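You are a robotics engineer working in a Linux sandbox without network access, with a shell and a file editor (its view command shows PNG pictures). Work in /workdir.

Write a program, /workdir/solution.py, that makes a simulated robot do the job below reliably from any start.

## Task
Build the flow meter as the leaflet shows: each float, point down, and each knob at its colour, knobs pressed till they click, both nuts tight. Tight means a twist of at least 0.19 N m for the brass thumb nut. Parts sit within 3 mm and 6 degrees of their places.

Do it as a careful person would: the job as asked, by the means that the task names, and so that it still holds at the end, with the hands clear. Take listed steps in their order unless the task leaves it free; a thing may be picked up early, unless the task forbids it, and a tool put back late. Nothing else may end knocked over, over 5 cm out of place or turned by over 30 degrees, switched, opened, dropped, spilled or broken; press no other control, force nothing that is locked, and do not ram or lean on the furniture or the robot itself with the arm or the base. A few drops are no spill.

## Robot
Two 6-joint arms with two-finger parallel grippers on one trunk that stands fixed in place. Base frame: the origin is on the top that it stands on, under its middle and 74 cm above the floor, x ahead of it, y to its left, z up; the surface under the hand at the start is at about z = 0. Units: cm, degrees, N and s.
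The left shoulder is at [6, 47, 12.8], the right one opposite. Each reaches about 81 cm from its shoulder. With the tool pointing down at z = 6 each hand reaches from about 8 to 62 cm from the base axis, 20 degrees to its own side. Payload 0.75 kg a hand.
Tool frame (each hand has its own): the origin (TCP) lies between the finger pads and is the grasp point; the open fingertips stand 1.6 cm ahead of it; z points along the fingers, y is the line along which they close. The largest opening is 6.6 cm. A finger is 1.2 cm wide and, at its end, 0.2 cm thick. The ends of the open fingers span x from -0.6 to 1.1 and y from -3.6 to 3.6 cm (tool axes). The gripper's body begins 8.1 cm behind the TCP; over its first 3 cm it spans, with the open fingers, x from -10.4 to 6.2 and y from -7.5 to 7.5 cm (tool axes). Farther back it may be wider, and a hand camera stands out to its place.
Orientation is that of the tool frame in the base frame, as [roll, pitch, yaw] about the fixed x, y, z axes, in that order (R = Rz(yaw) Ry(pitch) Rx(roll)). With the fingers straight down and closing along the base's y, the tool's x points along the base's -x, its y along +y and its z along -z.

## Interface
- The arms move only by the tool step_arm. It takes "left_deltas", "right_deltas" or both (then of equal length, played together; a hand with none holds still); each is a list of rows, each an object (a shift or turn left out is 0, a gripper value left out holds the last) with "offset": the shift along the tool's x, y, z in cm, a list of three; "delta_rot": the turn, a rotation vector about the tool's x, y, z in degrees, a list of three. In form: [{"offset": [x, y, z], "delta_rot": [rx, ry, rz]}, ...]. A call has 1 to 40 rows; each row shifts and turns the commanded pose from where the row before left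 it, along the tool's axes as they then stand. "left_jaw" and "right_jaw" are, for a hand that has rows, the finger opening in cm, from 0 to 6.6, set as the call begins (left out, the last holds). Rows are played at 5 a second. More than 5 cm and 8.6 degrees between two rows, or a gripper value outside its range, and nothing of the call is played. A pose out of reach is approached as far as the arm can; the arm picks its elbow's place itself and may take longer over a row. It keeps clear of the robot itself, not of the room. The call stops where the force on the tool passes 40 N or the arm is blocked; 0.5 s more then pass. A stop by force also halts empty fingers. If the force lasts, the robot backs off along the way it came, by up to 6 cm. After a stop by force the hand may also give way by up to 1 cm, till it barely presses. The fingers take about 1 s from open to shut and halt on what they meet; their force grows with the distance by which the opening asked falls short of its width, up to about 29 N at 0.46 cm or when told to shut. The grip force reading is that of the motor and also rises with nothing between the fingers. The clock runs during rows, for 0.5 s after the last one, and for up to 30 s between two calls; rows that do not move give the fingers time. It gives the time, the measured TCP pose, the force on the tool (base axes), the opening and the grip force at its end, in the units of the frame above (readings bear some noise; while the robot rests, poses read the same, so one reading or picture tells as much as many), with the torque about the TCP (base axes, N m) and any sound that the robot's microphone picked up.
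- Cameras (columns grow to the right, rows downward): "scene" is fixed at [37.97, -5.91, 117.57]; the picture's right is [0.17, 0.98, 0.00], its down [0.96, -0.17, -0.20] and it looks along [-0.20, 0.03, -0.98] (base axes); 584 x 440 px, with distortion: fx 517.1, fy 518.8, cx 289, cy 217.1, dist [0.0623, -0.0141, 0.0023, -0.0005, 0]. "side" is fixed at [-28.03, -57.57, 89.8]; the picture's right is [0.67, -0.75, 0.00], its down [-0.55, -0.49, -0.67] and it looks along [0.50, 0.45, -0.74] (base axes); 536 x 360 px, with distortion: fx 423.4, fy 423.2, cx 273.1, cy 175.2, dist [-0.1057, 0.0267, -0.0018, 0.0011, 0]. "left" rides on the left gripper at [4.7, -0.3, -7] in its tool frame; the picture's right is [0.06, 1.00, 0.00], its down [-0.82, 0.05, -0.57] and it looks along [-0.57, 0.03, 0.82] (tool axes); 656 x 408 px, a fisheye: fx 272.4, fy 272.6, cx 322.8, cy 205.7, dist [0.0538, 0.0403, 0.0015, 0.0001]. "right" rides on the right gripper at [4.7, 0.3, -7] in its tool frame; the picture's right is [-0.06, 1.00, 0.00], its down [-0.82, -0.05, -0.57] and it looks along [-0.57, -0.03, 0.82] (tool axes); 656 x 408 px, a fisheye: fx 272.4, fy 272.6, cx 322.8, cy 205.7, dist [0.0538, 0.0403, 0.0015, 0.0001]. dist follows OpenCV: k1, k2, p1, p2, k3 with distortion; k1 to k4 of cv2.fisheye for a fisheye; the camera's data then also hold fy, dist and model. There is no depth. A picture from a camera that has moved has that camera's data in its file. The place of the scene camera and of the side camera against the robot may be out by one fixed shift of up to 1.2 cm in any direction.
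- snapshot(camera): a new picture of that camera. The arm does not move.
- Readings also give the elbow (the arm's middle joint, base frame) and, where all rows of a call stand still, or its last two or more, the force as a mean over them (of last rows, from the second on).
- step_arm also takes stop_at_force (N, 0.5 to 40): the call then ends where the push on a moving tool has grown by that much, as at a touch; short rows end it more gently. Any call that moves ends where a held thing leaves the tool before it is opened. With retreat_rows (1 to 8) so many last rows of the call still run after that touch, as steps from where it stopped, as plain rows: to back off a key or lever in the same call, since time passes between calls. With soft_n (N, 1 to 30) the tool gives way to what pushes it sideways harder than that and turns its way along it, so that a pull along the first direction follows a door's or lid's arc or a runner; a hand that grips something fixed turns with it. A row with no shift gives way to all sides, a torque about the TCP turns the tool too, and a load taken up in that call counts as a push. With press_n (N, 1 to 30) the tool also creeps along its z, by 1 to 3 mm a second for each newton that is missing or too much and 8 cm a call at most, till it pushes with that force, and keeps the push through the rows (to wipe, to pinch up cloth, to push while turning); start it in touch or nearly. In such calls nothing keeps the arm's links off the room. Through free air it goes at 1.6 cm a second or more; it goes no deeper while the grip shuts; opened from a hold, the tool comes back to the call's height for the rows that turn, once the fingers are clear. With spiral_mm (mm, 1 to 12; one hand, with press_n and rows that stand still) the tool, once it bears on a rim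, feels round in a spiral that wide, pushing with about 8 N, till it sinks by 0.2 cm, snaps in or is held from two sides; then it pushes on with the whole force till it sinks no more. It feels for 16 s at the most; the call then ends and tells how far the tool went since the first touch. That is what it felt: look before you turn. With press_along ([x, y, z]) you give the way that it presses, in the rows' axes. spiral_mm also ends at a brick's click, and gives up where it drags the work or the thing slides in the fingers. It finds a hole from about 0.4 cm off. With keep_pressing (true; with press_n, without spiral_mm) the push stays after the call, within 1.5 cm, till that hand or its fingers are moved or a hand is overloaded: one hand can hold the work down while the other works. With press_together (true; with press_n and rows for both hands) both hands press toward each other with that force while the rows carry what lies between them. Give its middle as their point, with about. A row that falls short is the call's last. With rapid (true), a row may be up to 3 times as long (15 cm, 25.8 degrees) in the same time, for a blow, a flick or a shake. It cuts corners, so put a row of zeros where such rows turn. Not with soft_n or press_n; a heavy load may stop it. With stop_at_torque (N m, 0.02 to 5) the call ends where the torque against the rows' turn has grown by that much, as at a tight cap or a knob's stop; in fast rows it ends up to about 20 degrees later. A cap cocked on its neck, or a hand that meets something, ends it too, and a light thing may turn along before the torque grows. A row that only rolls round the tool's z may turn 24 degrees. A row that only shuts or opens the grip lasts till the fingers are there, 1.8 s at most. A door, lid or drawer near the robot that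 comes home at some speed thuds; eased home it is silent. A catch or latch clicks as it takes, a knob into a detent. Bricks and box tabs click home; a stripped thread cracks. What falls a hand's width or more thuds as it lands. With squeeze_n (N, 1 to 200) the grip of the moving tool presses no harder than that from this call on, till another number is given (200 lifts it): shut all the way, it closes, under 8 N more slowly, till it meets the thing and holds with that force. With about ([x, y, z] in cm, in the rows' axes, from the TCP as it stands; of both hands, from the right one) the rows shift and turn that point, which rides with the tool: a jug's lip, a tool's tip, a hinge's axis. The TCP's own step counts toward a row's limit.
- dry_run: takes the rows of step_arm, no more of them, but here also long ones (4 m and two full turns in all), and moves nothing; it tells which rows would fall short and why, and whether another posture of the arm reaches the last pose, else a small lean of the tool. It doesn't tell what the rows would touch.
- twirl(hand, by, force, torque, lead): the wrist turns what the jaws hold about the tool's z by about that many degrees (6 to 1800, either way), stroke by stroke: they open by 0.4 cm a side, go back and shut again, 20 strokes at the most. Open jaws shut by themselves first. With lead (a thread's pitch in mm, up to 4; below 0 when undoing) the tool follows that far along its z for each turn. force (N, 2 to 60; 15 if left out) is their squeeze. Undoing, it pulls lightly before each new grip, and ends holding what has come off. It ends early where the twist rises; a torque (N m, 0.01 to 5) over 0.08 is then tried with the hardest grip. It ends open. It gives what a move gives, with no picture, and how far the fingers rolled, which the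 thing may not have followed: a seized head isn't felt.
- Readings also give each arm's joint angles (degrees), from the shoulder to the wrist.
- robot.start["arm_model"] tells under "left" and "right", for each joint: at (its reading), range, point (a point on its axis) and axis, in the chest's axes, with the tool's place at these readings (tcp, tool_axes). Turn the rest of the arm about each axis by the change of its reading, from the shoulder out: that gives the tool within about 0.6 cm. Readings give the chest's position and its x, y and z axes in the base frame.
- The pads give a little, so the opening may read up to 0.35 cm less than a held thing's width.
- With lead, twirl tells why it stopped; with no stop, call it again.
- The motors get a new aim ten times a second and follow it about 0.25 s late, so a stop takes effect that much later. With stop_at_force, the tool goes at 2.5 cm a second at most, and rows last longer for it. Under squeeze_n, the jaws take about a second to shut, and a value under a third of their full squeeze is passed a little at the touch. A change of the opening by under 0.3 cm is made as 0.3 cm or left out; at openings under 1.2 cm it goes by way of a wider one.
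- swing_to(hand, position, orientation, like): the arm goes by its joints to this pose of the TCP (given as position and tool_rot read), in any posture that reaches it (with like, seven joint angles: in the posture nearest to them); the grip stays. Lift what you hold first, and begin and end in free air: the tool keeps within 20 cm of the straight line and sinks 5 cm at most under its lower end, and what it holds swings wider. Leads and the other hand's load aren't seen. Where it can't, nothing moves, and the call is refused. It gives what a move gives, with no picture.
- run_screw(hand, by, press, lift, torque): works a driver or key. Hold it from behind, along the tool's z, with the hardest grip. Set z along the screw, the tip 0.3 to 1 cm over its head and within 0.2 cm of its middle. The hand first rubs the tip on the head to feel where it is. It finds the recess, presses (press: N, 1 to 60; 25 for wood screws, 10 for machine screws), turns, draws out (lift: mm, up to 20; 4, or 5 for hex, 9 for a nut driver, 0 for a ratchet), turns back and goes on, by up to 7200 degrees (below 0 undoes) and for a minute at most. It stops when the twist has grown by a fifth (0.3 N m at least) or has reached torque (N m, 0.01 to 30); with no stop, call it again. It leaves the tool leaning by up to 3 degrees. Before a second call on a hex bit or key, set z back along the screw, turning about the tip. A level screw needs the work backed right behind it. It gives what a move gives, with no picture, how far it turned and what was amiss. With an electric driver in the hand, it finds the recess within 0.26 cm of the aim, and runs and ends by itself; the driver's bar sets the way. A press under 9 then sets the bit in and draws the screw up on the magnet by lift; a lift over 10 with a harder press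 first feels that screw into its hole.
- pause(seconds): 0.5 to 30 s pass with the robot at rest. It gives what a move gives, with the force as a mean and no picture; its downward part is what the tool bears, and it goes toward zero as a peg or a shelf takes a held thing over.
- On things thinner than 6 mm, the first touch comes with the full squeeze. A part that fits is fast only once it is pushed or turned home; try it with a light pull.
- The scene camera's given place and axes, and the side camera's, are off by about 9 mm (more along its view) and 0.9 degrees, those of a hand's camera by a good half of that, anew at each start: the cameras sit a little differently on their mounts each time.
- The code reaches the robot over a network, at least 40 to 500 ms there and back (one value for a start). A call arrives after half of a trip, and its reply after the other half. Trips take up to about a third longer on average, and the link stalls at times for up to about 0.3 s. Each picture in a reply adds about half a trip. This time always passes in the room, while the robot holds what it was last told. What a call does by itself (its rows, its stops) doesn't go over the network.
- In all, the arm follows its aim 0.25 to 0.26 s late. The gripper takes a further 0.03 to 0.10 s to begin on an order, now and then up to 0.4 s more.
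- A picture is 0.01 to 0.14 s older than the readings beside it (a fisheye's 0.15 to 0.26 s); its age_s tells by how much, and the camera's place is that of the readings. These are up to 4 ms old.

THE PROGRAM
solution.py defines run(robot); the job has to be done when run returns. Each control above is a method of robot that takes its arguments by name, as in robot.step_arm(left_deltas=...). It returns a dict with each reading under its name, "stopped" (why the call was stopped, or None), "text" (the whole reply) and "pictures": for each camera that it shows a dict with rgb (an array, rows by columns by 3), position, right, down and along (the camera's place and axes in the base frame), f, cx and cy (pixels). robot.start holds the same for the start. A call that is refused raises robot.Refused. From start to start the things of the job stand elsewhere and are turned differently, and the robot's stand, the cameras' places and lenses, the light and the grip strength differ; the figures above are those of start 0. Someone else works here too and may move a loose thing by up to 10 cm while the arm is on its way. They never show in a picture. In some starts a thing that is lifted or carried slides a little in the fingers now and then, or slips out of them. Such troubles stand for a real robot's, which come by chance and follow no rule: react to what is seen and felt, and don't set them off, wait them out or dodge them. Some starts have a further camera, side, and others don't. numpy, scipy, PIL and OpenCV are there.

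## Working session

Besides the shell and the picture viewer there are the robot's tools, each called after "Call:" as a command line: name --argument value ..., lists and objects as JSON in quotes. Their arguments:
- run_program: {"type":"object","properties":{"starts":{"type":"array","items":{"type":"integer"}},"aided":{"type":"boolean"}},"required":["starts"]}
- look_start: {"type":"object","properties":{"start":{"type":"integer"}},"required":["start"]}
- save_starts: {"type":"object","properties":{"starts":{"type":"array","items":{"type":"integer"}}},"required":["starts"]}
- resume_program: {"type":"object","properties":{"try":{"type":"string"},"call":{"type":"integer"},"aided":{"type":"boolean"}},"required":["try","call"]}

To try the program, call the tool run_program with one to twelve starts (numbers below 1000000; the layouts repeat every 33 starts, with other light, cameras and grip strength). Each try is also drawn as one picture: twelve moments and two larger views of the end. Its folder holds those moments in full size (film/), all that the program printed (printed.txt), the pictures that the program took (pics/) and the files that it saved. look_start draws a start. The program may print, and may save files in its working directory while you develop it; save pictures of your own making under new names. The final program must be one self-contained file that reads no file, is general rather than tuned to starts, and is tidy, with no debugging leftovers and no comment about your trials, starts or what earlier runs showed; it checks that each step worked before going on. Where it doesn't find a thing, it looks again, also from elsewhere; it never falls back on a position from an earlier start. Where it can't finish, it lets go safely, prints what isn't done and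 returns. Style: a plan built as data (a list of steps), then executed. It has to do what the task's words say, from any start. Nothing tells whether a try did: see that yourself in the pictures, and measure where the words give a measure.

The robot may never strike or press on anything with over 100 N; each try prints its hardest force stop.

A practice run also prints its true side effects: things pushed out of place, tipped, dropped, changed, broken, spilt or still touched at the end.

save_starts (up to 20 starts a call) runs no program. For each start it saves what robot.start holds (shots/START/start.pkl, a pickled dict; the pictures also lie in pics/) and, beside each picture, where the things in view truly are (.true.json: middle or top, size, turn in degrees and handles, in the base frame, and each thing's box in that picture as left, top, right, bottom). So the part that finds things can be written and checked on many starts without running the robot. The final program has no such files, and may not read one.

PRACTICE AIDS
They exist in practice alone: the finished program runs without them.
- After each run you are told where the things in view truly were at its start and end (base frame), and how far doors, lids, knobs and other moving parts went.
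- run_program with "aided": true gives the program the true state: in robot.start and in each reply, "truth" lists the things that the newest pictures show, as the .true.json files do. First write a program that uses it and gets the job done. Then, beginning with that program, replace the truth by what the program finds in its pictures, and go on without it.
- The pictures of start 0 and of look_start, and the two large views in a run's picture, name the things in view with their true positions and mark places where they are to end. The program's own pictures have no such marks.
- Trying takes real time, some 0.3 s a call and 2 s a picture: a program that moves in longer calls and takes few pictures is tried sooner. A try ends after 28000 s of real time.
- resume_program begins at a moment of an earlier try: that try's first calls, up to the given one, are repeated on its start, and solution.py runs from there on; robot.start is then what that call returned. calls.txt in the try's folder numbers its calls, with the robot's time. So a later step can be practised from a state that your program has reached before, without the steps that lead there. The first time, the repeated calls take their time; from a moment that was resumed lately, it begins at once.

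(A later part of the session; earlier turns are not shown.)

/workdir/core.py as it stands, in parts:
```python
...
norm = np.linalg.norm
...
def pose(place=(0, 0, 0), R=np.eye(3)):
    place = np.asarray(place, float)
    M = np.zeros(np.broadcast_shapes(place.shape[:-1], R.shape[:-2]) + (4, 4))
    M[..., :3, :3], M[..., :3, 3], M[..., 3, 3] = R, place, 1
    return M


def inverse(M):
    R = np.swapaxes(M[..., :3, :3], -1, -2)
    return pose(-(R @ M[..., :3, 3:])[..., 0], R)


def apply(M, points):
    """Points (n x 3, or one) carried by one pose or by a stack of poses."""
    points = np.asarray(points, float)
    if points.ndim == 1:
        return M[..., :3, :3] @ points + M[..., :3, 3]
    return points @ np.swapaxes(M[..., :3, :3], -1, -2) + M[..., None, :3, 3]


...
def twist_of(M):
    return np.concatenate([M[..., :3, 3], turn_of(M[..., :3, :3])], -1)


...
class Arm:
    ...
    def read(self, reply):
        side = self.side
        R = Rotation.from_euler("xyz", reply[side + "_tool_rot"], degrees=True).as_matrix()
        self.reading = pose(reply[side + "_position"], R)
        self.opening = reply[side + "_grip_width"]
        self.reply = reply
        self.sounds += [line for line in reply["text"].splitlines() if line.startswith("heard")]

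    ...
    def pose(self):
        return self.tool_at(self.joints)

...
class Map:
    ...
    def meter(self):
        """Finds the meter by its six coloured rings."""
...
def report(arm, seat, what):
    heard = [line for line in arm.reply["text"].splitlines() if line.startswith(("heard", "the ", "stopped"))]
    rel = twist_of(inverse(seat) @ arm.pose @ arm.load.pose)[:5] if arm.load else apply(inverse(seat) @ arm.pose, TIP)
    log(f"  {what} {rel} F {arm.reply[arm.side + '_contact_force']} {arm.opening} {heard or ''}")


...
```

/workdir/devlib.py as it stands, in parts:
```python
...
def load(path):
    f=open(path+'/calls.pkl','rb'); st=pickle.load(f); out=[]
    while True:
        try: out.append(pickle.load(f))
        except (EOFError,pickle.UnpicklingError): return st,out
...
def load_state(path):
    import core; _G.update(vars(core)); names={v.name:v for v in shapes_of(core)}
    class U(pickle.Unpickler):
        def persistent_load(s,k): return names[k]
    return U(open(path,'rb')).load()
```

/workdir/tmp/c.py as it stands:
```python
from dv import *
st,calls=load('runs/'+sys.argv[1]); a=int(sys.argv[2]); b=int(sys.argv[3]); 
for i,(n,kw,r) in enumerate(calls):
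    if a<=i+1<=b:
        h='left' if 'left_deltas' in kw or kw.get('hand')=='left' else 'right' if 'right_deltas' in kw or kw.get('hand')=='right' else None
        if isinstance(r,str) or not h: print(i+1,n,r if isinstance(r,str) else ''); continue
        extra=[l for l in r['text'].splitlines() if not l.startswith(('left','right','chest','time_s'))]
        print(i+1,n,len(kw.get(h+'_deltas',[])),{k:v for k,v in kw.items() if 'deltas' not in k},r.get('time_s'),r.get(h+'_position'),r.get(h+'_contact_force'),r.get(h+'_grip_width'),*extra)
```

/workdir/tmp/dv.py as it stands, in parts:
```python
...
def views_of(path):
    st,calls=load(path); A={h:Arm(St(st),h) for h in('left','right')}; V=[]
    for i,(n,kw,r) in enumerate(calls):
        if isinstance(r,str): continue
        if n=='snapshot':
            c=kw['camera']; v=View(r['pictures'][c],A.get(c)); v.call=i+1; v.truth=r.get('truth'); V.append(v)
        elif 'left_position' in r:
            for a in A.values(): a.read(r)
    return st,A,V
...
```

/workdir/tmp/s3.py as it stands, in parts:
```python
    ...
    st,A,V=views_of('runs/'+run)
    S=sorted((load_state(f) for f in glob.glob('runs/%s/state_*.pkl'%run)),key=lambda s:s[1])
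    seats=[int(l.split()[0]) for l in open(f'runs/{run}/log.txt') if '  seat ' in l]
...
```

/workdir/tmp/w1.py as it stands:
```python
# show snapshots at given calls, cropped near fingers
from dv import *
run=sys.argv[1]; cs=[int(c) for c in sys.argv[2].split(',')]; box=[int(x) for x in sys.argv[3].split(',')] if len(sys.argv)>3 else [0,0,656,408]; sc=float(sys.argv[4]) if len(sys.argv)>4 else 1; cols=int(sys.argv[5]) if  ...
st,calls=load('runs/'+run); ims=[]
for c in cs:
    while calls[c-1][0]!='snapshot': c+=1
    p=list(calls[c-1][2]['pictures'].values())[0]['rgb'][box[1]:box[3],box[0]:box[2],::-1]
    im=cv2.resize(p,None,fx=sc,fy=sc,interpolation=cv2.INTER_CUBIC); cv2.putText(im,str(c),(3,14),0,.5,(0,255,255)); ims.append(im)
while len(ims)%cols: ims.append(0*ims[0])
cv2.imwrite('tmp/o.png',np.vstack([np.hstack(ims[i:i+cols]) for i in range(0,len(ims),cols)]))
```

View /workdir/tmp/o.png

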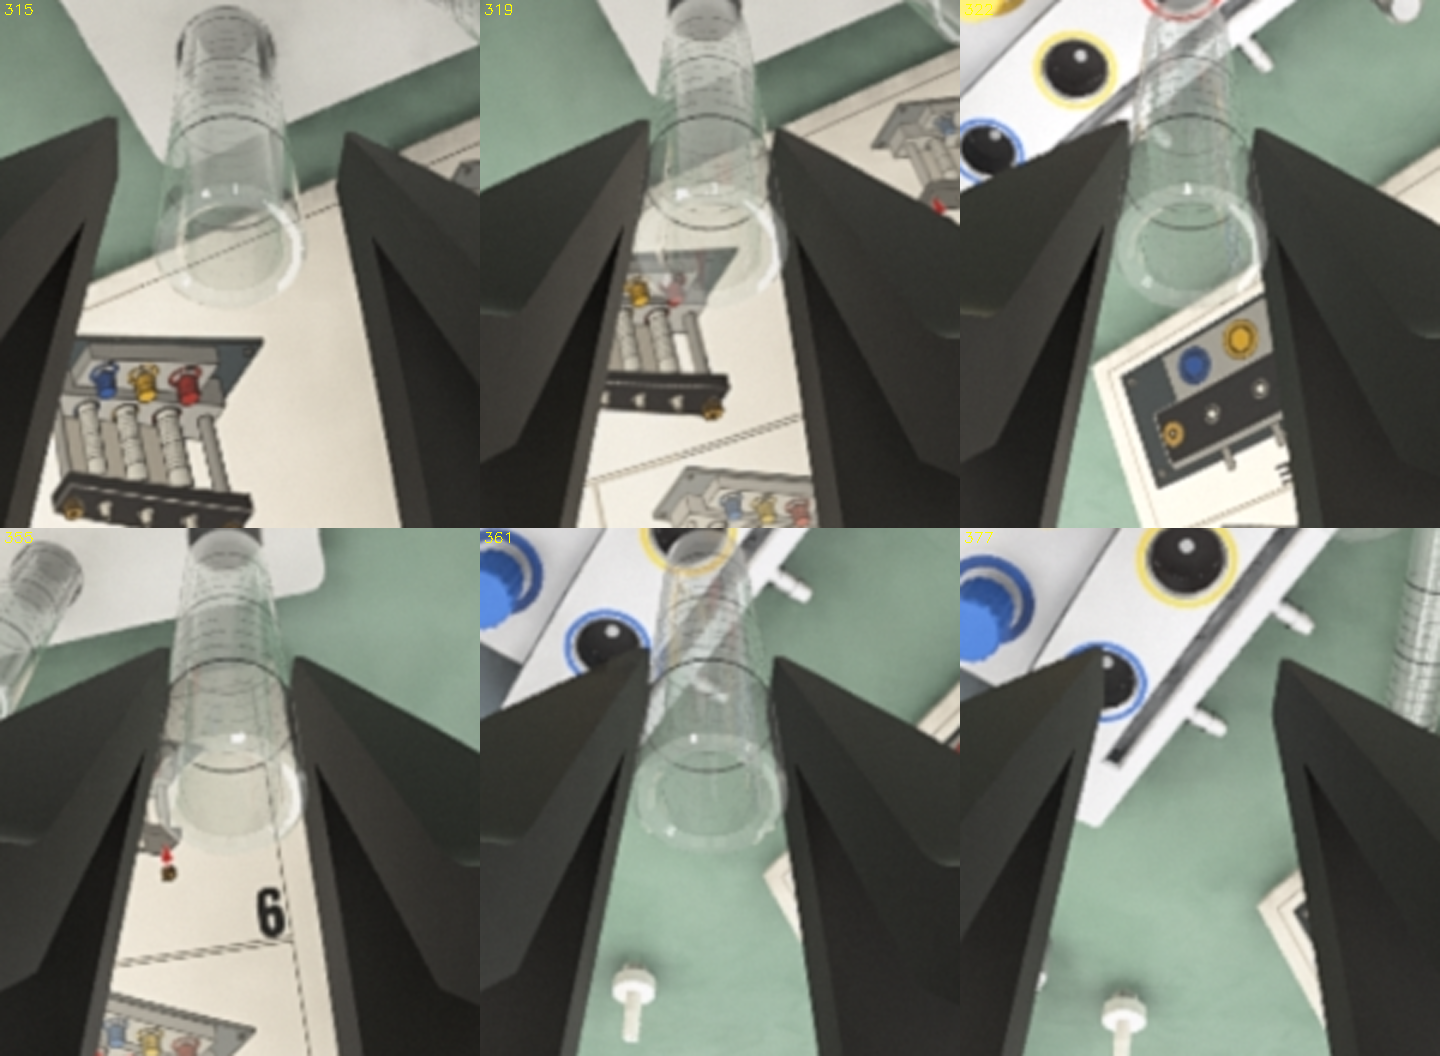

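```bash
cd /workdir && for s in 10 23 3; do echo == $s; awk '/STEP 14 /,/STEP 16 /' runs/022_start$s/log.txt | cut -c1-200 | head -42; done; cat runs/022_start10/error.txt | tail -30
```

```text
== 10
 574   839 STEP 14 real 822
 576   851 backing plate left cost 14.1 final True lean 27 28 at [37.7  -8.46  5.36] opening 1.3
 579   860   rack 0.88/70 [-0.01 -0.26 -0.01 -0.01  0.   -0.36]
 579   860   backing plate 0.79/33 [-0.    0.29 -0.   -0.   -0.34 -0.38]
 586   867   rack 0.92/60 [-0.03 -0.08  0.01 -0.01  0.01 -0.39]
 586   867   backing plate 0.87/40 [ 0.02  0.1   0.01  0.9   0.32 -0.11]
 587   869   grip off [ 0.01  0.25 -0.17  1.15  0.31  0.  ] width 0.3 force 32.3
 590   872 END real 848
== 23
 742  1288 STEP 14 real 1218
 743  1288 backing plate right cost 2.2 final True lean 0 2 at [ 37.51 -37.11   5.32] opening 1.8
 746  1295   rack 0.95/66 [-0.09  0.01  0.01  0.    0.01 -0.27]
 746  1295   backing plate 0.95/34 [-0.09 -0.    0.01 -0.22  0.01 -0.38]
 750  1300   rack 0.91/60 [-0.09 -0.    0.02  0.    0.01 -0.26]
 750  1300   backing plate 0.70/25 [-0.06 -0.01  0.02 -0.16  0.42 -0.03]
 751  1302   grip off [ 0.05 -0.01  0.09 -0.27  0.24  0.04] width 0.3 force 31.5
 754  1305   load 0.75/28 [ 0.    0.01  0.01  0.04 -0.15  0.05] w 0.3 | err [-0.18 -0.05  0.1 ] tilt 1/0
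 754  1305   load 0.80/43 [-0.11  0.    0.4  -0.13 -4.27 -0.11] w 0.3 | err [-0.18  0.34 -0.44] tilt 4/0
 757  1311   load 0.76/40 [ 0.01  0.    0.   -0.12  0.1   0.17] w 0.3 | err [-0.09  0.36 -0.46] tilt 2/5
 757  1311   load 0.79/40 [-0.04 -0.01 -0.21 -0.18  3.41 -0.05] w 0.3 | err [-0.07  0.18 -0.12] tilt 4/5
 757  1311   meter 0.89/109 [-0.03  0.01  0.    0.   -0.07  0.03]
 760  1314   load 0.77/42 [-0.04  0.01 -0.04 -0.01 -0.69  0.14] w 0.3 | err [-0.03  0.5  -0.41] tilt 2/4
 760  1314   load 0.81/42 [-0.04 -0.01 -0.15 -0.09  2.34  0.  ] w 0.3 | err [-0.02  0.28 -0.18] tilt 3/4
 760  1314   meter 0.85/91 [-0.    0.04 -0.01  0.03 -0.07 -0.01]
 763  1319   settled [-0.03  0.07  0.92  0.06 -0.26] F [2.1, 2.9, 1.1] 0.3 
 764  1320   plunged [-0.07  0.    0.2   0.25  0.06] F [1.2, 1.7, 1.2] 0.3 
 764  1320   release [-0.07  0.    0.2   0.25  0.06] F [1.2, 1.7, 1.2] 0.3 
 768  1324   seat 0.94/36 [ 0.01 -0.04 -0.24  0.68  0.22 -0.33] | err [-0.05  0.53 -0.72] tilt 1/4
 768  1324 STEP 15 real 1257
 769  1324 head bar right cost 1.0 final True lean 0 0 at [  8.64 -20.59   0.8 ] opening 5.8
 772  1332   head bar 0.73/83 [ 0.04  0.07  0.03  0.   -0.   -0.13] | err [-0.12  0.2   0.03] tilt 0/0
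 778  1340   head bar 0.71/75 [-0.   -0.09  0.08  0.13 -0.02  0.04] | err [-0.09  0.11  0.12] tilt 0/0
 779  1342   grip off [0.   0.01 0.12 0.06 0.05 0.16] width 4.36 force 32.4
 782  1345   load 0.65/67 [ 0.06  0.02 -0.01  0.   -0.23 -0.11] w 4.36 | err [0.   0.05 0.16] tilt 0/1
 782  1345   load 0.65/67 [ 0.07  0.02 -0.01 -0.   -0.24 -0.1 ] w 4.36 | err [0.01 0.04 0.16] tilt 0/1
 785  1352   load 0.66/69 [ 0.02  0.   -0.   -0.02  0.01  0.03] w 4.36 | err [-0.04 -0.13  0.12] tilt 0/0
 785  1352   load 0.66/69 [ 0.02  0.   -0.   -0.02  0.01  0.03] w 4.36 | err [-0.04 -0.13  0.12] tilt 0/0
 785  1352   meter 0.00/0 [-31.72   9.97  -0.02   0.     0.     0.24]
 788  1355   load 0.67/70 [ 0.01  0.   -0.   -0.02  0.01  0.01] w 4.36 | err [-0.02 -0.15  0.11] tilt 0/0
 788  1355   load 0.67/70 [ 0.01  0.   -0.   -0.02  0.01  0.01] w 4.36 | err [-0.02 -0.15  0.11] tilt 0/0
 788  1355   meter 0.00/0 [-31.72   9.97  -0.02   0.     0.     0.24]
 795  1365   settled [ 0.01 -0.04  3.31 -0.15 -0.06] F [1.0, 1.0, -1.7] 4.36 
 796  1367   plunged [-0.02 -0.07  2.54 -0.04 -0.05] F [1.6, 1.4, -0.6] 4.36 
 798  1370   push 5 [ 0.04 -0.08  0.64  0.08 -0.23] F [-0.6, -0.6, 3.7] 4.36 
 799  1371   push 12 [ 0.05 -0.06  0.62  0.17 -0.22] F [0.2, 0.1, 13.1] 4.36 
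 800  1373   push 16 [ 0.04 -0.06  0.61  0.28 -0.32] F [0.7, 2.3, 18.8] 4.36 
 803  1375   load 0.60/54 [-0.03 -0.    0.03 -0.01  3.05  0.08] w 4.36 | err [-0.   -0.07  0.08] tilt 3/3
 803  1375   load 0.62/56 [-0.12 -0.    0.04  0.    3.26  0.1 ] w 4.36 | err [-0.    0.02  0.07] tilt 3/3
 803  1375 TROUBLE head bar: the head bar does not go all the way down
 810  1384   load 0.66/69 [ 0.03  0.   -0.01 -0.02 -0.01  0.03] w 4.36 | err [ 0.06 -0.15  0.19] tilt 0/0
 810  1384   load 0.66/69 [ 0.03  0.   -0.01 -0.02 -0.01  0.04] w 4.36 | err [ 0.06 -0.16  0.19] tilt 0/0
== 3
 715  1131 STEP 14 real 1130
 718  1141 backing plate right cost 2.1 final True lean 0 2 at [ 38.77 -28.3    5.33] opening 1.8
 721  1147   rack 0.91/73 [-0.11 -0.1  -0.01 -0.    0.01  0.34]
 721  1147   backing plate 0.78/48 [-0.09 -0.05 -0.01 -0.61  0.12  0.25]
 725  1151   rack 0.84/56 [-0.07 -0.05 -0.02  0.01  0.    0.34]
 725  1151   backing plate 0.69/42 [-0.01  0.03 -0.02 -1.07  0.34 -0.19]
 726  1152   grip off [ 0.02  0.07  0.14 -0.8   0.39 -0.14] width 0.3 force 33.2
 729  1156   load 0.59/40 [ 0.02  0.03  0.06  0.08 -0.65  0.23] w 0.3 | err [-0.04  0.21 -0.01] tilt 2/1
 729  1156   load 0.67/44 [ 0.29  0.    0.46  0.08 -2.24  0.11] w 0.3 | err [-0.05  0.04 -0.34] tilt 0/1
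 732  1160   load 0.65/44 [-0.02  0.01  0.02 -0.46 -0.37  0.05] w 0.3 | err [-0.08  0.25  0.04] tilt 3/2
 732  1160   load 0.69/46 [ 0.08  0.01  0.14 -0.54 -1.33 -0.03] w 0.3 | err [-0.08  0.22 -0.04] tilt 3/2
 732  1160   meter 0.87/90 [-0.03  0.04 -0.03 -0.03 -0.04  0.07]
 735  1163   load 0.66/45 [-0.01  0.01  0.01 -0.39  1.12  0.1 ] w 0.3 | err [-0.07  0.18  0.02] tilt 3/1
 735  1163   load 0.78/51 [ 0.22 -0.02  0.2   0.27 -1.14 -0.13] w 0.3 | err [-0.01  0.11 -0.07] tilt 2/1
 735  1163   meter 0.86/68 [-0.04 -0.   -0.03 -0.02 -0.04  0.1 ]
 744  1174   settled [-0.2   0.14  1.06  0.24  0.1 ] F [6.4, 9.9, 1.3] 0.3 
 746  1176   plunged [ 0.04  0.19  0.44  0.53 -0.29] F [3.9, 5.3, 8.3] 0.3 
 749  1178   load 0.79/51 [ 0.01 -0.   -0.02 -0.   -0.22 -0.09] w 0.3 | err [-0.    0.02 -0.09] tilt 2/2
 749  1178   load 0.82/52 [ 0.05 -0.02  0.11 -0.04 -0.31 -0.13] w 0.3 | err [-0.   -0.01 -0.21] tilt 2/2
 756  1187   settled [ 0.    0.05  1.08 -0.01 -0.31] F [5.2, 7.3, 1.0] 0.3 
 757  1188   plunged [ 0.03  0.06 -0.41  0.08 -0.11] F [5.0, 6.6, 0.9] 0.3 
 757  1188   release [ 0.03  0.06 -0.41  0.08 -0.11] F [5.0, 6.6, 0.9] 0.3 
 761  1192   seat 0.79/44 [ 0.02  0.01  0.08  0.25  0.62 -0.02] | err [-0.05 -0.    0.08] tilt 1/0
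 761  1192 STEP 15 real 1199
 762  1192 head bar right cost 1.0 final True lean 0 0 at [  7.37 -22.64   0.8 ] opening 5.8
 765  1199   head bar 0.64/73 [ 0.09  0.15  0.07  0.09 -0.02 -0.28] | err [-0.21  0.25  0.07] tilt 0/0
 769  1203   head bar 0.63/67 [ 0.02 -0.1   0.05  0.18 -0.01  0.03] | err [-0.15  0.18  0.12] tilt 0/0
 770  1205   grip off [ 0.13 -0.05  0.14  0.19 -0.23 -0.  ] width 4.37 force 33.2
 773  1208   load 0.62/65 [-0.1   0.04  0.02  0.02  0.11 -0.08] w 4.37 | err [-0.12  0.25  0.13] tilt 1/1
 773  1208   load 0.62/65 [-0.1   0.04  0.02 -0.07  0.1  -0.08] w 4.37 | err [-0.12  0.25  0.13] tilt 1/1
 776  1215   load 0.62/65 [-0.    0.   -0.    0.    0.1   0.02] w 4.37 | err [0.08 0.1  0.  ] tilt 1/1
 776  1215   load 0.62/65 [-0.    0.    0.    0.    0.08  0.01] w 4.37 | err [ 0.08  0.1  -0.  ] tilt 1/1
 776  1215   meter 0.00/0 [-31.98   0.07  -0.03   0.     0.     0.1 ]
 779  1218   load 0.62/65 [ 0.   -0.    0.   -0.   -0.02 -0.03] w 4.37 | err [0.04 0.06 0.11] tilt 0/0
 779  1218   load 0.62/65 [ 0.   -0.    0.01  0.02 -0.04 -0.03] w 4.37 | err [0.04 0.06 0.11] tilt 0/0
 779  1218   meter 0.97/16 [ 0.04 -0.   -0.01  0.02  0.    0.07]
 788  1228   settled [-0.03  0.04  3.5   0.04  0.12] F [6.0, 9.3, 1.6] 4.37 
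 789  1230   plunged [-0.    0.07  2.19 -0.16  0.09] F [6.9, 12.0, 0.6] 4.37 
 791  1232   push 5 [-0.04  0.09  0.08  0.63 -0.33] F [0.8, 2.1, 5.7] 4.37 
 792  1233   push 12 [-0.04  0.1   0.06  0.94 -0.44] F [-1.4, -2.7, 10.8] 4.37 
 793  1234   push 16 [-0.05  0.11  0.06  1.24 -0.64] F [-2.1, -1.3, 14.7] 4.37 
 794  1236   release [-0.05  0.09  0.08  1.24 -0.64] F [-1.5, -2.7, -4.8] 4.37 
  File "solution.py", line 1957, in carry_out
    arm = next((arm for arm in bench.arms if arm.load), None) or fetch(bench, step.shape, place, 2 * attempt)
                                                                 ~~~~~^^^^^^^^^^^^^^^^^^^^^^^^^^^^^^^^^^^^^^^
  File "solution.py", line 1880, in fetch
    pick(bench, move)
    ~~~~^^^^^^^^^^^^^
  File "solution.py", line 1631, in pick
    sight_load(bench, bench.look(arm), arm)
    ~~~~~~~~~~^^^^^^^^^^^^^^^^^^^^^^^^^^^^^
  File "solution.py", line 1564, in sight_load
    near = slid(0 * Z, 0.1, 1.5, 300)
  File "solution.py", line 1561, in slid
    return fit(load.part.shape, view.tool @ grip, [view], spread, hiders, tries)
  File "solution.py", line 886, in fit
    sights = sights_of(shape, guess, views, hiders)
  File "solution.py", line 880, in sights_of
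    sights = [(view, view.camera, visible_edges(shape, where, view, hiders)) for view in views]
                                  ~~~~~~~~~~~~~^^^^^^^^^^^^^^^^^^^^^^^^^^^^
  File "solution.py", line 792, in visible_edges
    edges = shape.outline(inverse(to_camera)[:3, 3])
  File "solution.py", line 633, in outline
    return np.vstack([edges, self.block_silhouette(eye)])
                             ~~~~~~~~~~~~~~~~~~~~~^^^^^
  File "solution.py", line 650, in block_silhouette
    return np.vstack(rows)
           ~~~~~~~~~^^^^^^
    return _nx.concatenate(arrs, 0, dtype=dtype, casting=casting)
           ~~~~~~~~~~~~~~~^^^^^^^^^^^^^^^^^^^^^^^^^^^^^^^^^^^^^^^
ValueError: need at least one array to concatenate
```

```bash
cd /workdir && python3 tmp/c.py 022_start10 585 590 | cut -c1-400; python3 tmp/w1.py 022_start23 746,750,754,757,760,768 0,0,656,408 0.9
```

```text
585 pause 
586 snapshot 
587 step_arm 1 {'left_jaw': 0.0} 868.6 [38.14, -8.21, 10.91] [-1.3, -0.4, 1.2] 0.3
588 step_arm 7 {} 870.6 [38.11, -8.17, 16.38] [-2.3, 3.3, -0.3] 0.3
589 pause 
590 snapshot 
```

View /workdir/tmp/o.png

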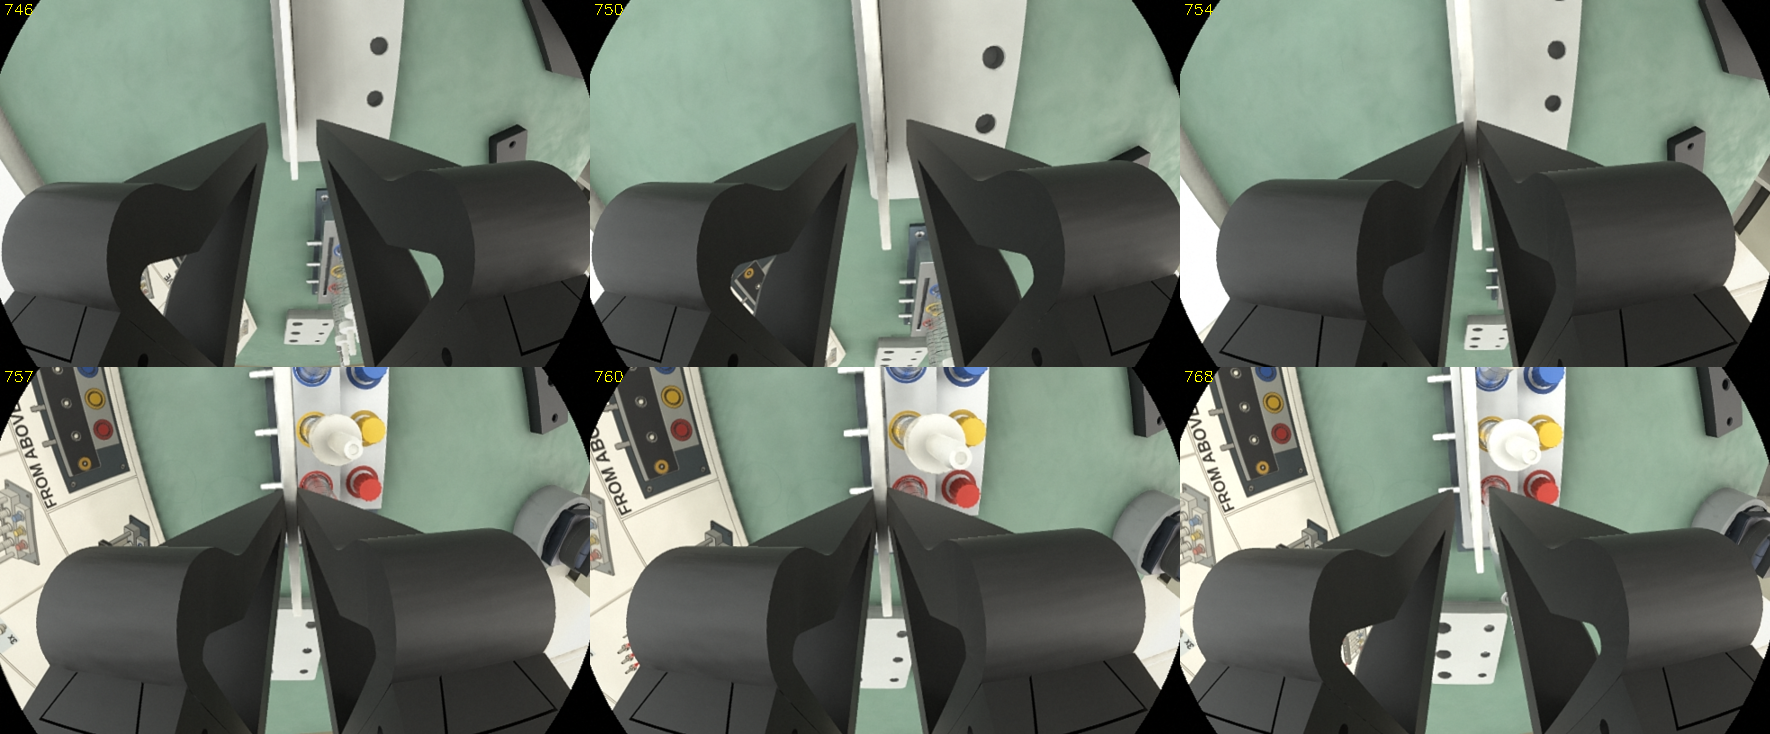

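```bash
cd /workdir && cat > tmp/sl.py <<'E'
# true slides in the fingers: for each hold, the truth's middle in the tool frame over time; and things that moved by themselves
from dv import *
import glob
for run in sys.argv[1:]:
    st,calls=load('runs/'+run)
    f=sorted(glob.glob('runs/%s/state_*.pkl'%run),key=lambda p:float(p.split('state_')[1][:-4]))[0]
    bench,k,n=load_state(f); m=bench.meter.pose[:3,3]; off=(m-np.array([round((m[0]-2)/5)*5+2,round(m[1]/5)*5,0]))*[1,1,0]
    hold={}; nh=0; prev=None
    for i,(n,kw,r) in enumerate(calls):
        if isinstance(r,str) or 'left_position' not in r: continue
        T=[t for t in r.get('truth') or [] if 'holder' not in t['name'] and 'base' not in t['name']]
        for a in bench.arms:
            a.read(r)
            if kw.get(a.side+'_jaw')==0 and a.opening>.12 and len(kw[a.side+'_deltas'])==1 and T:
                t=min(T,key=lambda t:norm((a.pose[:3,3]-t['centre']-off)*[1,1,.3]))
                if norm((a.pose[:3,3]-t['centre']-off)[:2])<3.5 and a.pose[2,3]<14.5: hold[a.side]=[t['name'],apply(inverse(a.pose),t['centre']+off),i+1,0]; nh+=1
            elif kw.get(a.side+'_jaw',0)>0: hold.pop(a.side,None)
            if a.side in hold:
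                nm,ref,i0,_=hold[a.side]; C=[apply(inverse(a.pose),t['centre']+off) for t in T if t['name']==nm]
                if C:
                    c=min(C,key=lambda c:norm(c-ref))
                    if norm(c-ref)>.45: print(run,'call',i+1,'grip at',i0,nm,'shift in tool',c-ref,'w',a.opening,n,len(kw.get(a.side+'_deltas',[])),'F',r[a.side+'_contact_force']); hold[a.side][1]=c
        if prev and T:
            for t in T:
                P=[p for p in prev if p['name']==t['name']]
                if len(P)==len([p for p in T if p['name']==t['name']]):
                    d=min(norm(np.subtract(p['centre'],t['centre'])) for p in P)
                    if d>.5 and all(norm((a.pose[:3,3]-t['centre'])[:2])>4 or a.pose[2,3]>t['centre'][2]+8 for a in bench.arms): print(run,'call',i+1,'MOVED',t['name'],round(d,1),t['centre'],t.get('tilt'))
        prev=T or prev
    print(run,'holds',nh)
E
python3 tmp/sl.py 022_start{1,3,5,10,13,23} 021_start{1,5,8} | cut -c1-200
```

```text
022_start1 call 374 MOVED flow tube 11.1 [41.2, 11.6, 1.0] 90
022_start1 call 445 MOVED red float 8.6 [32.0, 14.7, 3.1] 0
022_start1 call 473 MOVED yellow float 9.0 [32.0, 10.1, 3.1] 4
022_start1 call 504 MOVED blue float 8.8 [32.1, 5.4, 3.1] 0
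022_start1 call 692 MOVED flow tube 0.5 [32.0, 5.5, 6.5] 0
022_start1 holds 15
022_start3 call 108 MOVED red valve knob 7.0 [8.3, 5.7, 0.9] 0
022_start3 call 109 MOVED red valve knob 1.8 [6.5, 5.9, 0.9] 0
022_start3 call 513 MOVED red float 8.8 [32.1, 4.6, 3.1] 0
022_start3 call 542 MOVED yellow float 8.4 [32.1, 0.0, 3.1] 0
022_start3 call 573 MOVED blue float 8.4 [32.1, -4.6, 3.1] 0
022_start3 call 710 grip at 689 outlet stopper shift in tool [ 0.24 -0.11 -0.63] w 2.16 step_arm 3 F [10.7, -11.2, 28.9]
022_start3 holds 17
022_start5 call 155 grip at 151 yellow valve knob shift in tool [ 0.41 -0.4   0.01] w 1.86 step_arm 22 F [-2.4, 7.1, -0.6]
022_start5 call 200 grip at 196 blue valve knob shift in tool [-0.16 -0.53 -0.02] w 1.86 step_arm 18 F [-4.0, 7.5, -1.3]
022_start5 call 252 grip at 241 spacer sleeve shift in tool [-0.31  0.33  0.1 ] w 1.19 step_arm 3 F [-1.8, 1.9, 0.1]
022_start5 call 284 grip at 277 spacer sleeve shift in tool [-0.38 -0.25  0.03] w 1.19 step_arm 4 F [6.3, 11.0, 2.9]
022_start5 call 320 grip at 315 flow tube shift in tool [ 0.44 -0.17  0.  ] w 1.88 pause 0 F [5.4, -6.4, 1.6]
022_start5 call 333 MOVED flow tube 5.4 [34.5, 6.6, 4.4] 90
022_start5 call 353 grip at 349 flow tube shift in tool [ 0.59 -0.11  0.04] w 1.88 step_arm 25 F [5.2, -8.1, 0.4]
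022_start5 call 422 grip at 409 flow tube shift in tool [ 0.45 -0.14  0.03] w 1.88 step_arm 3 F [4.5, -9.2, 1.3]
022_start5 holds 8
022_start10 call 270 grip at 266 spacer sleeve shift in tool [-0.42 -0.09  0.29] w 1.15 step_arm 16 F [-3.7, -9.1, -4.9]
022_start10 call 279 grip at 266 spacer sleeve shift in tool [ 0.45 -0.05 -0.21] w 1.11 step_arm 14 F [3.0, 8.4, 4.9]
022_start10 call 410 MOVED red float 8.3 [27.0, 19.5, 3.1] 0
022_start10 call 439 MOVED yellow float 8.5 [27.0, 15.1, 3.1] 0
022_start10 call 468 MOVED blue float 8.6 [27.0, 10.3, 3.1] 0
022_start10 call 518 grip at 514 outlet stopper shift in tool [-0.06  0.48  0.15] w 2.15 step_arm 34 F [-3.9, -12.1, -2.6]
022_start10 call 552 grip at 548 outlet stopper shift in tool [-0.48 -0.19  0.24] w 2.15 step_arm 30 F [-3.8, -11.1, -2.7]
022_start10 holds 15
022_start13 call 358 MOVED flow tube 5.8 [27.6, 6.3, 4.4] 90
022_start13 call 382 grip at 370 flow tube shift in tool [ 0.22 -0.02 -0.62] w 1.89 step_arm 3 F [-0.5, -1.4, 31.2]
022_start13 call 462 MOVED flow tube 6.2 [27.2, 0.7, 4.8] 87
022_start13 call 463 MOVED flow tube 1.2 [26.3, 0.0, 4.4] 90
022_start13 call 553 grip at 481 flow tube shift in tool [ 0.48 -0.15 -0.  ] w 1.89 step_arm 1 F [2.6, -4.4, 14.3]
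022_start13 call 554 MOVED flow tube 0.5 [25.9, 0.4, 4.4] 90
022_start13 call 583 MOVED flow tube 3.3 [28.3, -1.9, 4.5] 95
022_start13 call 594 MOVED flow tube 5.2 [33.2, 0.1, 4.8] 101
022_start13 call 595 MOVED flow tube 4.5 [34.6, 2.0, 1.0] 90
022_start13 call 637 MOVED red float 7.9 [26.8, 9.9, 3.1] 0
022_start13 holds 10
022_start23 call 154 MOVED yellow valve knob 6.9 [37.1, 33.7, 0.9] 0
022_start23 call 385 grip at 384 flow tube shift in tool [ 0.03 -0.04  0.65] w 1.88 step_arm 7 F [1.2, -0.3, -3.8]
022_start23 call 551 MOVED red float 8.1 [32.0, -5.5, 3.1] 0
022_start23 call 583 MOVED yellow float 8.7 [32.1, -10.0, 3.1] 0
022_start23 call 636 MOVED blue float 8.7 [32.1, -14.6, 3.1] 0
022_start23 holds 20
021_start1 call 254 grip at 253 spacer sleeve shift in tool [0.35 0.03 1.33] w 1.11 step_arm 7 F [0.1, -0.9, -4.2]
021_start1 call 268 grip at 253 spacer sleeve shift in tool [-0.44 -0.11  0.01] w 1.12 step_arm 3 F [4.3, 4.0, 3.5]
021_start1 call 277 grip at 253 spacer sleeve shift in tool [ 0.36  0.01 -0.35] w 1.12 step_arm 0 F [2.1, 2.1, 7.2]
021_start1 call 280 grip at 253 spacer sleeve shift in tool [ 1.92 -1.78  6.57] w 0.0 step_arm 15 F [-1.4, -5.2, -2.4]
021_start1 call 280 MOVED spacer sleeve 8.7 [32.0, 1.4, 10.0] 0
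021_start1 call 281 grip at 253 spacer sleeve shift in tool [0.57 2.18 2.42] w 0.0 pause 0 F [-2.8, -5.4, -2.0]
021_start1 call 281 MOVED spacer sleeve 2.3 [32.0, 1.4, 7.7] 0
021_start1 call 284 grip at 253 spacer sleeve shift in tool [0.13 1.23 0.67] w 0.0 step_arm 2 F [-4.2, -8.2, -2.9]
021_start1 call 288 grip at 253 spacer sleeve shift in tool [0.06 1.21 0.78] w 0.0 step_arm 2 F [-4.8, -8.0, -4.5]
021_start1 holds 5
021_start5 call 150 grip at 148 yellow valve knob shift in tool [ 0.34 -0.5   0.04] w 1.86 step_arm 22 F [-2.4, 5.9, 0.7]
021_start5 call 201 grip at 190 blue valve knob shift in tool [-0.13 -0.44  0.07] w 1.86 step_arm 4 F [0.2, -0.7, 2.6]
021_start5 call 267 grip at 262 spacer sleeve shift in tool [-0.41 -0.22 -0.01] w 1.19 step_arm 4 F [5.4, 10.3, 4.1]
021_start5 call 326 grip at 324 flow tube shift in tool [ 0.62 -0.09  0.07] w 1.88 step_arm 25 F [5.2, -8.3, 1.1]
021_start5 call 355 grip at 353 flow tube shift in tool [ 0.4  -0.25  0.01] w 1.88 step_arm 27 F [5.5, -9.6, 1.0]
021_start5 call 402 grip at 400 red float shift in tool [ 0.48 -0.01  0.02] w 1.13 step_arm 17 F [0.5, -0.8, 1.3]
021_start5 call 416 MOVED red float 8.6 [32.0, 9.6, 3.1] 0
021_start5 call 430 grip at 428 yellow float shift in tool [ 0.28 -0.36 -0.01] w 1.13 step_arm 19 F [-4.4, 7.1, -1.9]
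021_start5 call 443 MOVED yellow float 8.6 [32.0, 5.1, 3.1] 0
021_start5 call 458 grip at 456 blue float shift in tool [ 0.72 -0.26  0.07] w 1.1 step_arm 23 F [-4.5, 10.6, -3.3]
021_start5 call 468 MOVED blue float 8.2 [31.9, 0.4, 3.1] 0
021_start5 call 516 grip at 514 outlet stopper shift in tool [-0.65 -0.48  0.08] w 2.15 step_arm 25 F [-4.3, -10.3, -3.0]
021_start5 call 545 grip at 543 outlet stopper shift in tool [-0.72  0.42 -0.23] w 2.12 step_arm 27 F [7.3, 11.8, 1.8]
021_start5 call 582 grip at 579 backing plate shift in tool [-0.1  -0.45 -0.01] w 0.29 pause 0 F [2.0, 4.2, 1.8]
021_start5 call 612 grip at 610 head bar shift in tool [-0.32 -0.33  0.02] w 4.38 step_arm 18 F [3.1, -6.3, 1.3]
021_start5 holds 16
021_start8 call 408 MOVED red float 8.2 [21.9, 4.6, 3.1] 0
021_start8 call 516 MOVED yellow float 8.7 [22.1, 0.0, 3.1] 0
021_start8 call 547 MOVED blue float 7.8 [21.9, -4.6, 3.1] 0
021_start8 holds 16
```

```bash
cd /workdir && cat > tmp/x1.py <<'E'
from dv import *
import glob
run='022_start10'
st,calls=load('runs/'+run)
f=sorted(glob.glob('runs/%s/state_*.pkl'%run),key=lambda p:float(p.split('state_')[1][:-4]))[-1]
bench,k,n=load_state(f); a=bench.arms[0]
print(a.offsets, twist_of(a.misplaced))
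for c in range(577,590):
    r=calls[c-1][2]
    if 'left_position' in r: a.read(r); print(c,r['left_joint angles'],a.joints,a.joints-a.offsets,r['left_position'])
for r in ['022_start3','022_start23']:
    pass
E
python3 tmp/x1.py; grep -n -B22 -A12 'TROUBLE stopper' runs/022_start3/log.txt | cut -c1-180
```

```text
[ 0.83 -0.18  0.05 -1.5   2.46  4.91] [-0.03  0.17  0.07  0.01  0.18  0.  ]
577 [54.7, 53.7, 0.0, 22.2, 17.7, 83.3, -40.6] [-53.9   53.16  22.8  -19.27  85.53  45.52] [-54.73  53.34  22.75 -17.77  83.07  40.61] [37.82, -8.47, 15.35]
578 [54.7, 53.9, 0.0, 21.8, 17.8, 83.6, -40.6] [-53.9   53.4   22.28 -19.29  85.82  45.52] [-54.74  53.59  22.23 -17.79  83.36  40.61] [37.81, -8.49, 15.37]
580 [54.5, 50.1, 0.0, 35.8, 19.1, 74.1, -44.7] [-53.65  49.66  36.13 -20.63  76.44  49.59] [-54.49  49.84  36.08 -19.13  73.98  44.68] [37.78, -8.36, 11.98]
581 [54.3, 49.8, 0.0, 34.9, 19.1, 74.7, -44.5] [-53.44  49.24  35.59 -20.68  76.78  49.48] [-54.28  49.42  35.54 -19.18  74.33  44.57] [37.98, -8.29, 12.76]
582 [54.2, 49.9, 0.0, 35.1, 19.2, 74.1, -44.6] [-53.36  49.47  35.49 -20.76  76.44  49.53] [-54.19  49.65  35.44 -19.26  73.99  44.62] [38.13, -8.36, 12.62]
583 [54.2, 50.1, 0.0, 40.3, 19.5, 70.0, -45.8] [-53.32  49.76  40.6  -21.11  72.4   50.76] [-54.16  49.94  40.55 -19.61  69.94  45.85] [38.1, -8.19, 9.51]
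584 [54.2, 50.0, 0.0, 38.4, 19.3, 71.2, -45.6] [-53.34  49.57  38.75 -20.79  73.53  50.52] [-54.17  49.75  38.7  -19.28  71.07  45.62] [38.25, -8.33, 10.75]
585 [54.2, 49.8, 0.0, 38.6, 19.3, 71.1, -45.6] [-53.33  49.39  38.98 -20.8   73.47  50.55] [-54.17  49.58  38.93 -19.29  71.01  45.64] [38.23, -8.29, 10.8]
587 [54.2, 49.7, 0.0, 38.5, 19.3, 71.6, -45.6] [-53.34  49.35  38.79 -20.8   74.01  50.56] [-54.17  49.54  38.74 -19.29  71.55  45.66] [38.14, -8.21, 10.91]
588 [54.2, 56.4, 0.0, 14.8, 18.3, 87.8, -40.0] [-53.32  55.33  16.61 -19.84  89.4   45.19] [-54.16  55.51  16.56 -18.34  86.94  40.28] [38.11, -8.17, 16.38]
589 [54.2, 56.4, 0.0, 14.7, 18.3, 87.8, -40.0] [nan nan nan nan nan nan] [nan nan nan nan nan nan] [38.12, -8.17, 16.42]
282- 609   976 stopper right cost 0.7 final True lean 0 0 at [ 19.64 -11.13   2.4 ] opening 3.7
283- 612   982   stopper 0.85/44 [ 0.05 -0.    0.02  0.06 -0.03 -0.  ] | err [-0.02  0.15  0.12] tilt 0/0
284- 616   986   stopper 0.79/48 [ 0.03  0.02 -0.01  0.17 -0.02 -0.  ] | err [-0.02  0.17  0.11] tilt 0/0
285- 617   988   grip off [-0.01  0.06 -0.05  0.32  0.08 -0.1 ] width 2.16 force 33.4
286- 620   990   load 0.70/38 [-0.02  0.02  0.06  0.07  0.57  0.  ] w 2.16 | err [-0.04  0.12  0.12] tilt 1/1
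287- 620   990   load 0.68/37 [-0.03  0.02  0.09  0.04  1.05  0.  ] w 2.16 | err [-0.03  0.15  0.08] tilt 1/1
288- 623   996   load 0.61/33 [ 0.01  0.   -0.03  0.13 -0.64 -0.  ] w 2.16 | err [ 0.14 -0.    0.05] tilt 0/0
289- 623   996   load 0.62/34 [ 0.02  0.01 -0.06  0.16 -0.95 -0.  ] w 2.16 | err [ 0.13 -0.02  0.08] tilt 0/0
290- 623   996   meter 0.83/126 [ 0.01  0.03 -0.01  0.02  0.05  0.15]
291- 626   999   load 0.63/34 [-0.    0.   -0.02  0.01 -0.39 -0.  ] w 2.16 | err [0.12 0.01 0.07] tilt 1/0
292- 626   999   load 0.63/34 [ 0.    0.   -0.03  0.01 -0.51 -0.  ] w 2.16 | err [0.11 0.   0.08] tilt 1/0
293- 626   999   meter 0.83/117 [ 0.01  0.02 -0.    0.02  0.06  0.17]
294- 631  1005   settled [ 0.02  0.01  1.14 -0.02 -0.34] F [5.6, 10.0, 1.6] 2.16 
295- 632  1006   plunged [-0.01  0.06  0.28  0.08 -0.24] F [2.7, 3.9, 1.3] 2.16 
296- 633  1008   push 5 [ 0.02  0.01  0.02 -0.02 -0.25] F [2.3, 3.1, 6.4] 2.16 
297- 634  1009   push 12 [ 0.07  0.01 -0.   -0.02 -0.65] F [3.7, 5.9, 15.0] 2.16 
298- 635  1010   push 16 [ 0.05  0.02 -0.01 -0.02 -0.94] F [-1.9, -2.6, 16.9] 2.16 
299- 636  1011   release [-0.01  0.03  0.02 -0.02 -0.94] F [0.0, -0.4, 1.7] 2.16 
300- 640  1015   seat 0.72/37 [-0.03  0.    0.09  0.48 -0.06  0.  ] | err [-0.02 -0.    0.14] tilt 1/0
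301- 640  1015 STEP 13 real 1004
302- 642  1015 stopper right cost 16.5 final False lean 16 1 at [ 18.43 -40.7    1.26] opening 3.7
303- 645  1024   stopper 0.72/57 [-0.03  0.01 -0.03  0.04  0.33  0.  ] | err [-0.15  0.05  0.15] tilt 89/90
304: 647  1027 TROUBLE stopper: the right arm stopped: out of reach
305- 653  1031 stopper right cost 16.5 final False lean 16 1 at [ 18.43 -40.68   1.25] opening 3.7
306- 656  1035   stopper 0.77/61 [-0.04  0.01 -0.02  0.16  0.3   0.  ] | err [-0.15  0.06  0.12] tilt 88/90
307- 661  1040   stopper 0.71/56 [-0.   -0.03 -0.01 -0.17 -0.37 -0.  ] | err [-0.12  0.06  0.1 ] tilt 89/90
308- 662  1042   grip off [ 0.04 -0.03 -0.   -0.05 -0.36 -0.24] width 2.13 force 33.0
309- 665  1045   load 0.57/40 [-0.04  0.01  0.08 -0.   -0.12  0.02] w 2.13 | err [-0.08  0.02 -0.01] tilt 89/90
310- 665  1045   load 0.57/40 [-0.04  0.01  0.11  0.   -0.45 -0.  ] w 2.13 | err [-0.08  0.01 -0.04] tilt 89/90
311- 668  1052   load 0.63/45 [ 0.01  0.    0.    0.01  0.28 -0.05] w 2.13 | err [0.02 0.09 0.04] tilt 104/106
312- 668  1052   load 0.63/45 [ 0.01  0.    0.    0.01  0.46 -0.05] w 2.13 | err [0.01 0.09 0.04] tilt 104/106
313- 671  1054   load 0.63/44 [-0.   -0.    0.01  0.02  0.28 -0.06] w 2.13 | err [-0.01  0.12  0.05] tilt 105/107
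314- 671  1054   load 0.62/44 [-0.   -0.    0.02  0.02  0.42 -0.06] w 2.13 | err [-0.01  0.12  0.05] tilt 105/107
315- 674  1057   down [-0.01  0.   -0.05  0.06 -0.45] F [0.7, 1.8, 2.5] 2.13 
316- 679  1072 stopper left cost 14.4 final True lean 46 60 at [18.    6.    0.95] opening 3.7
```

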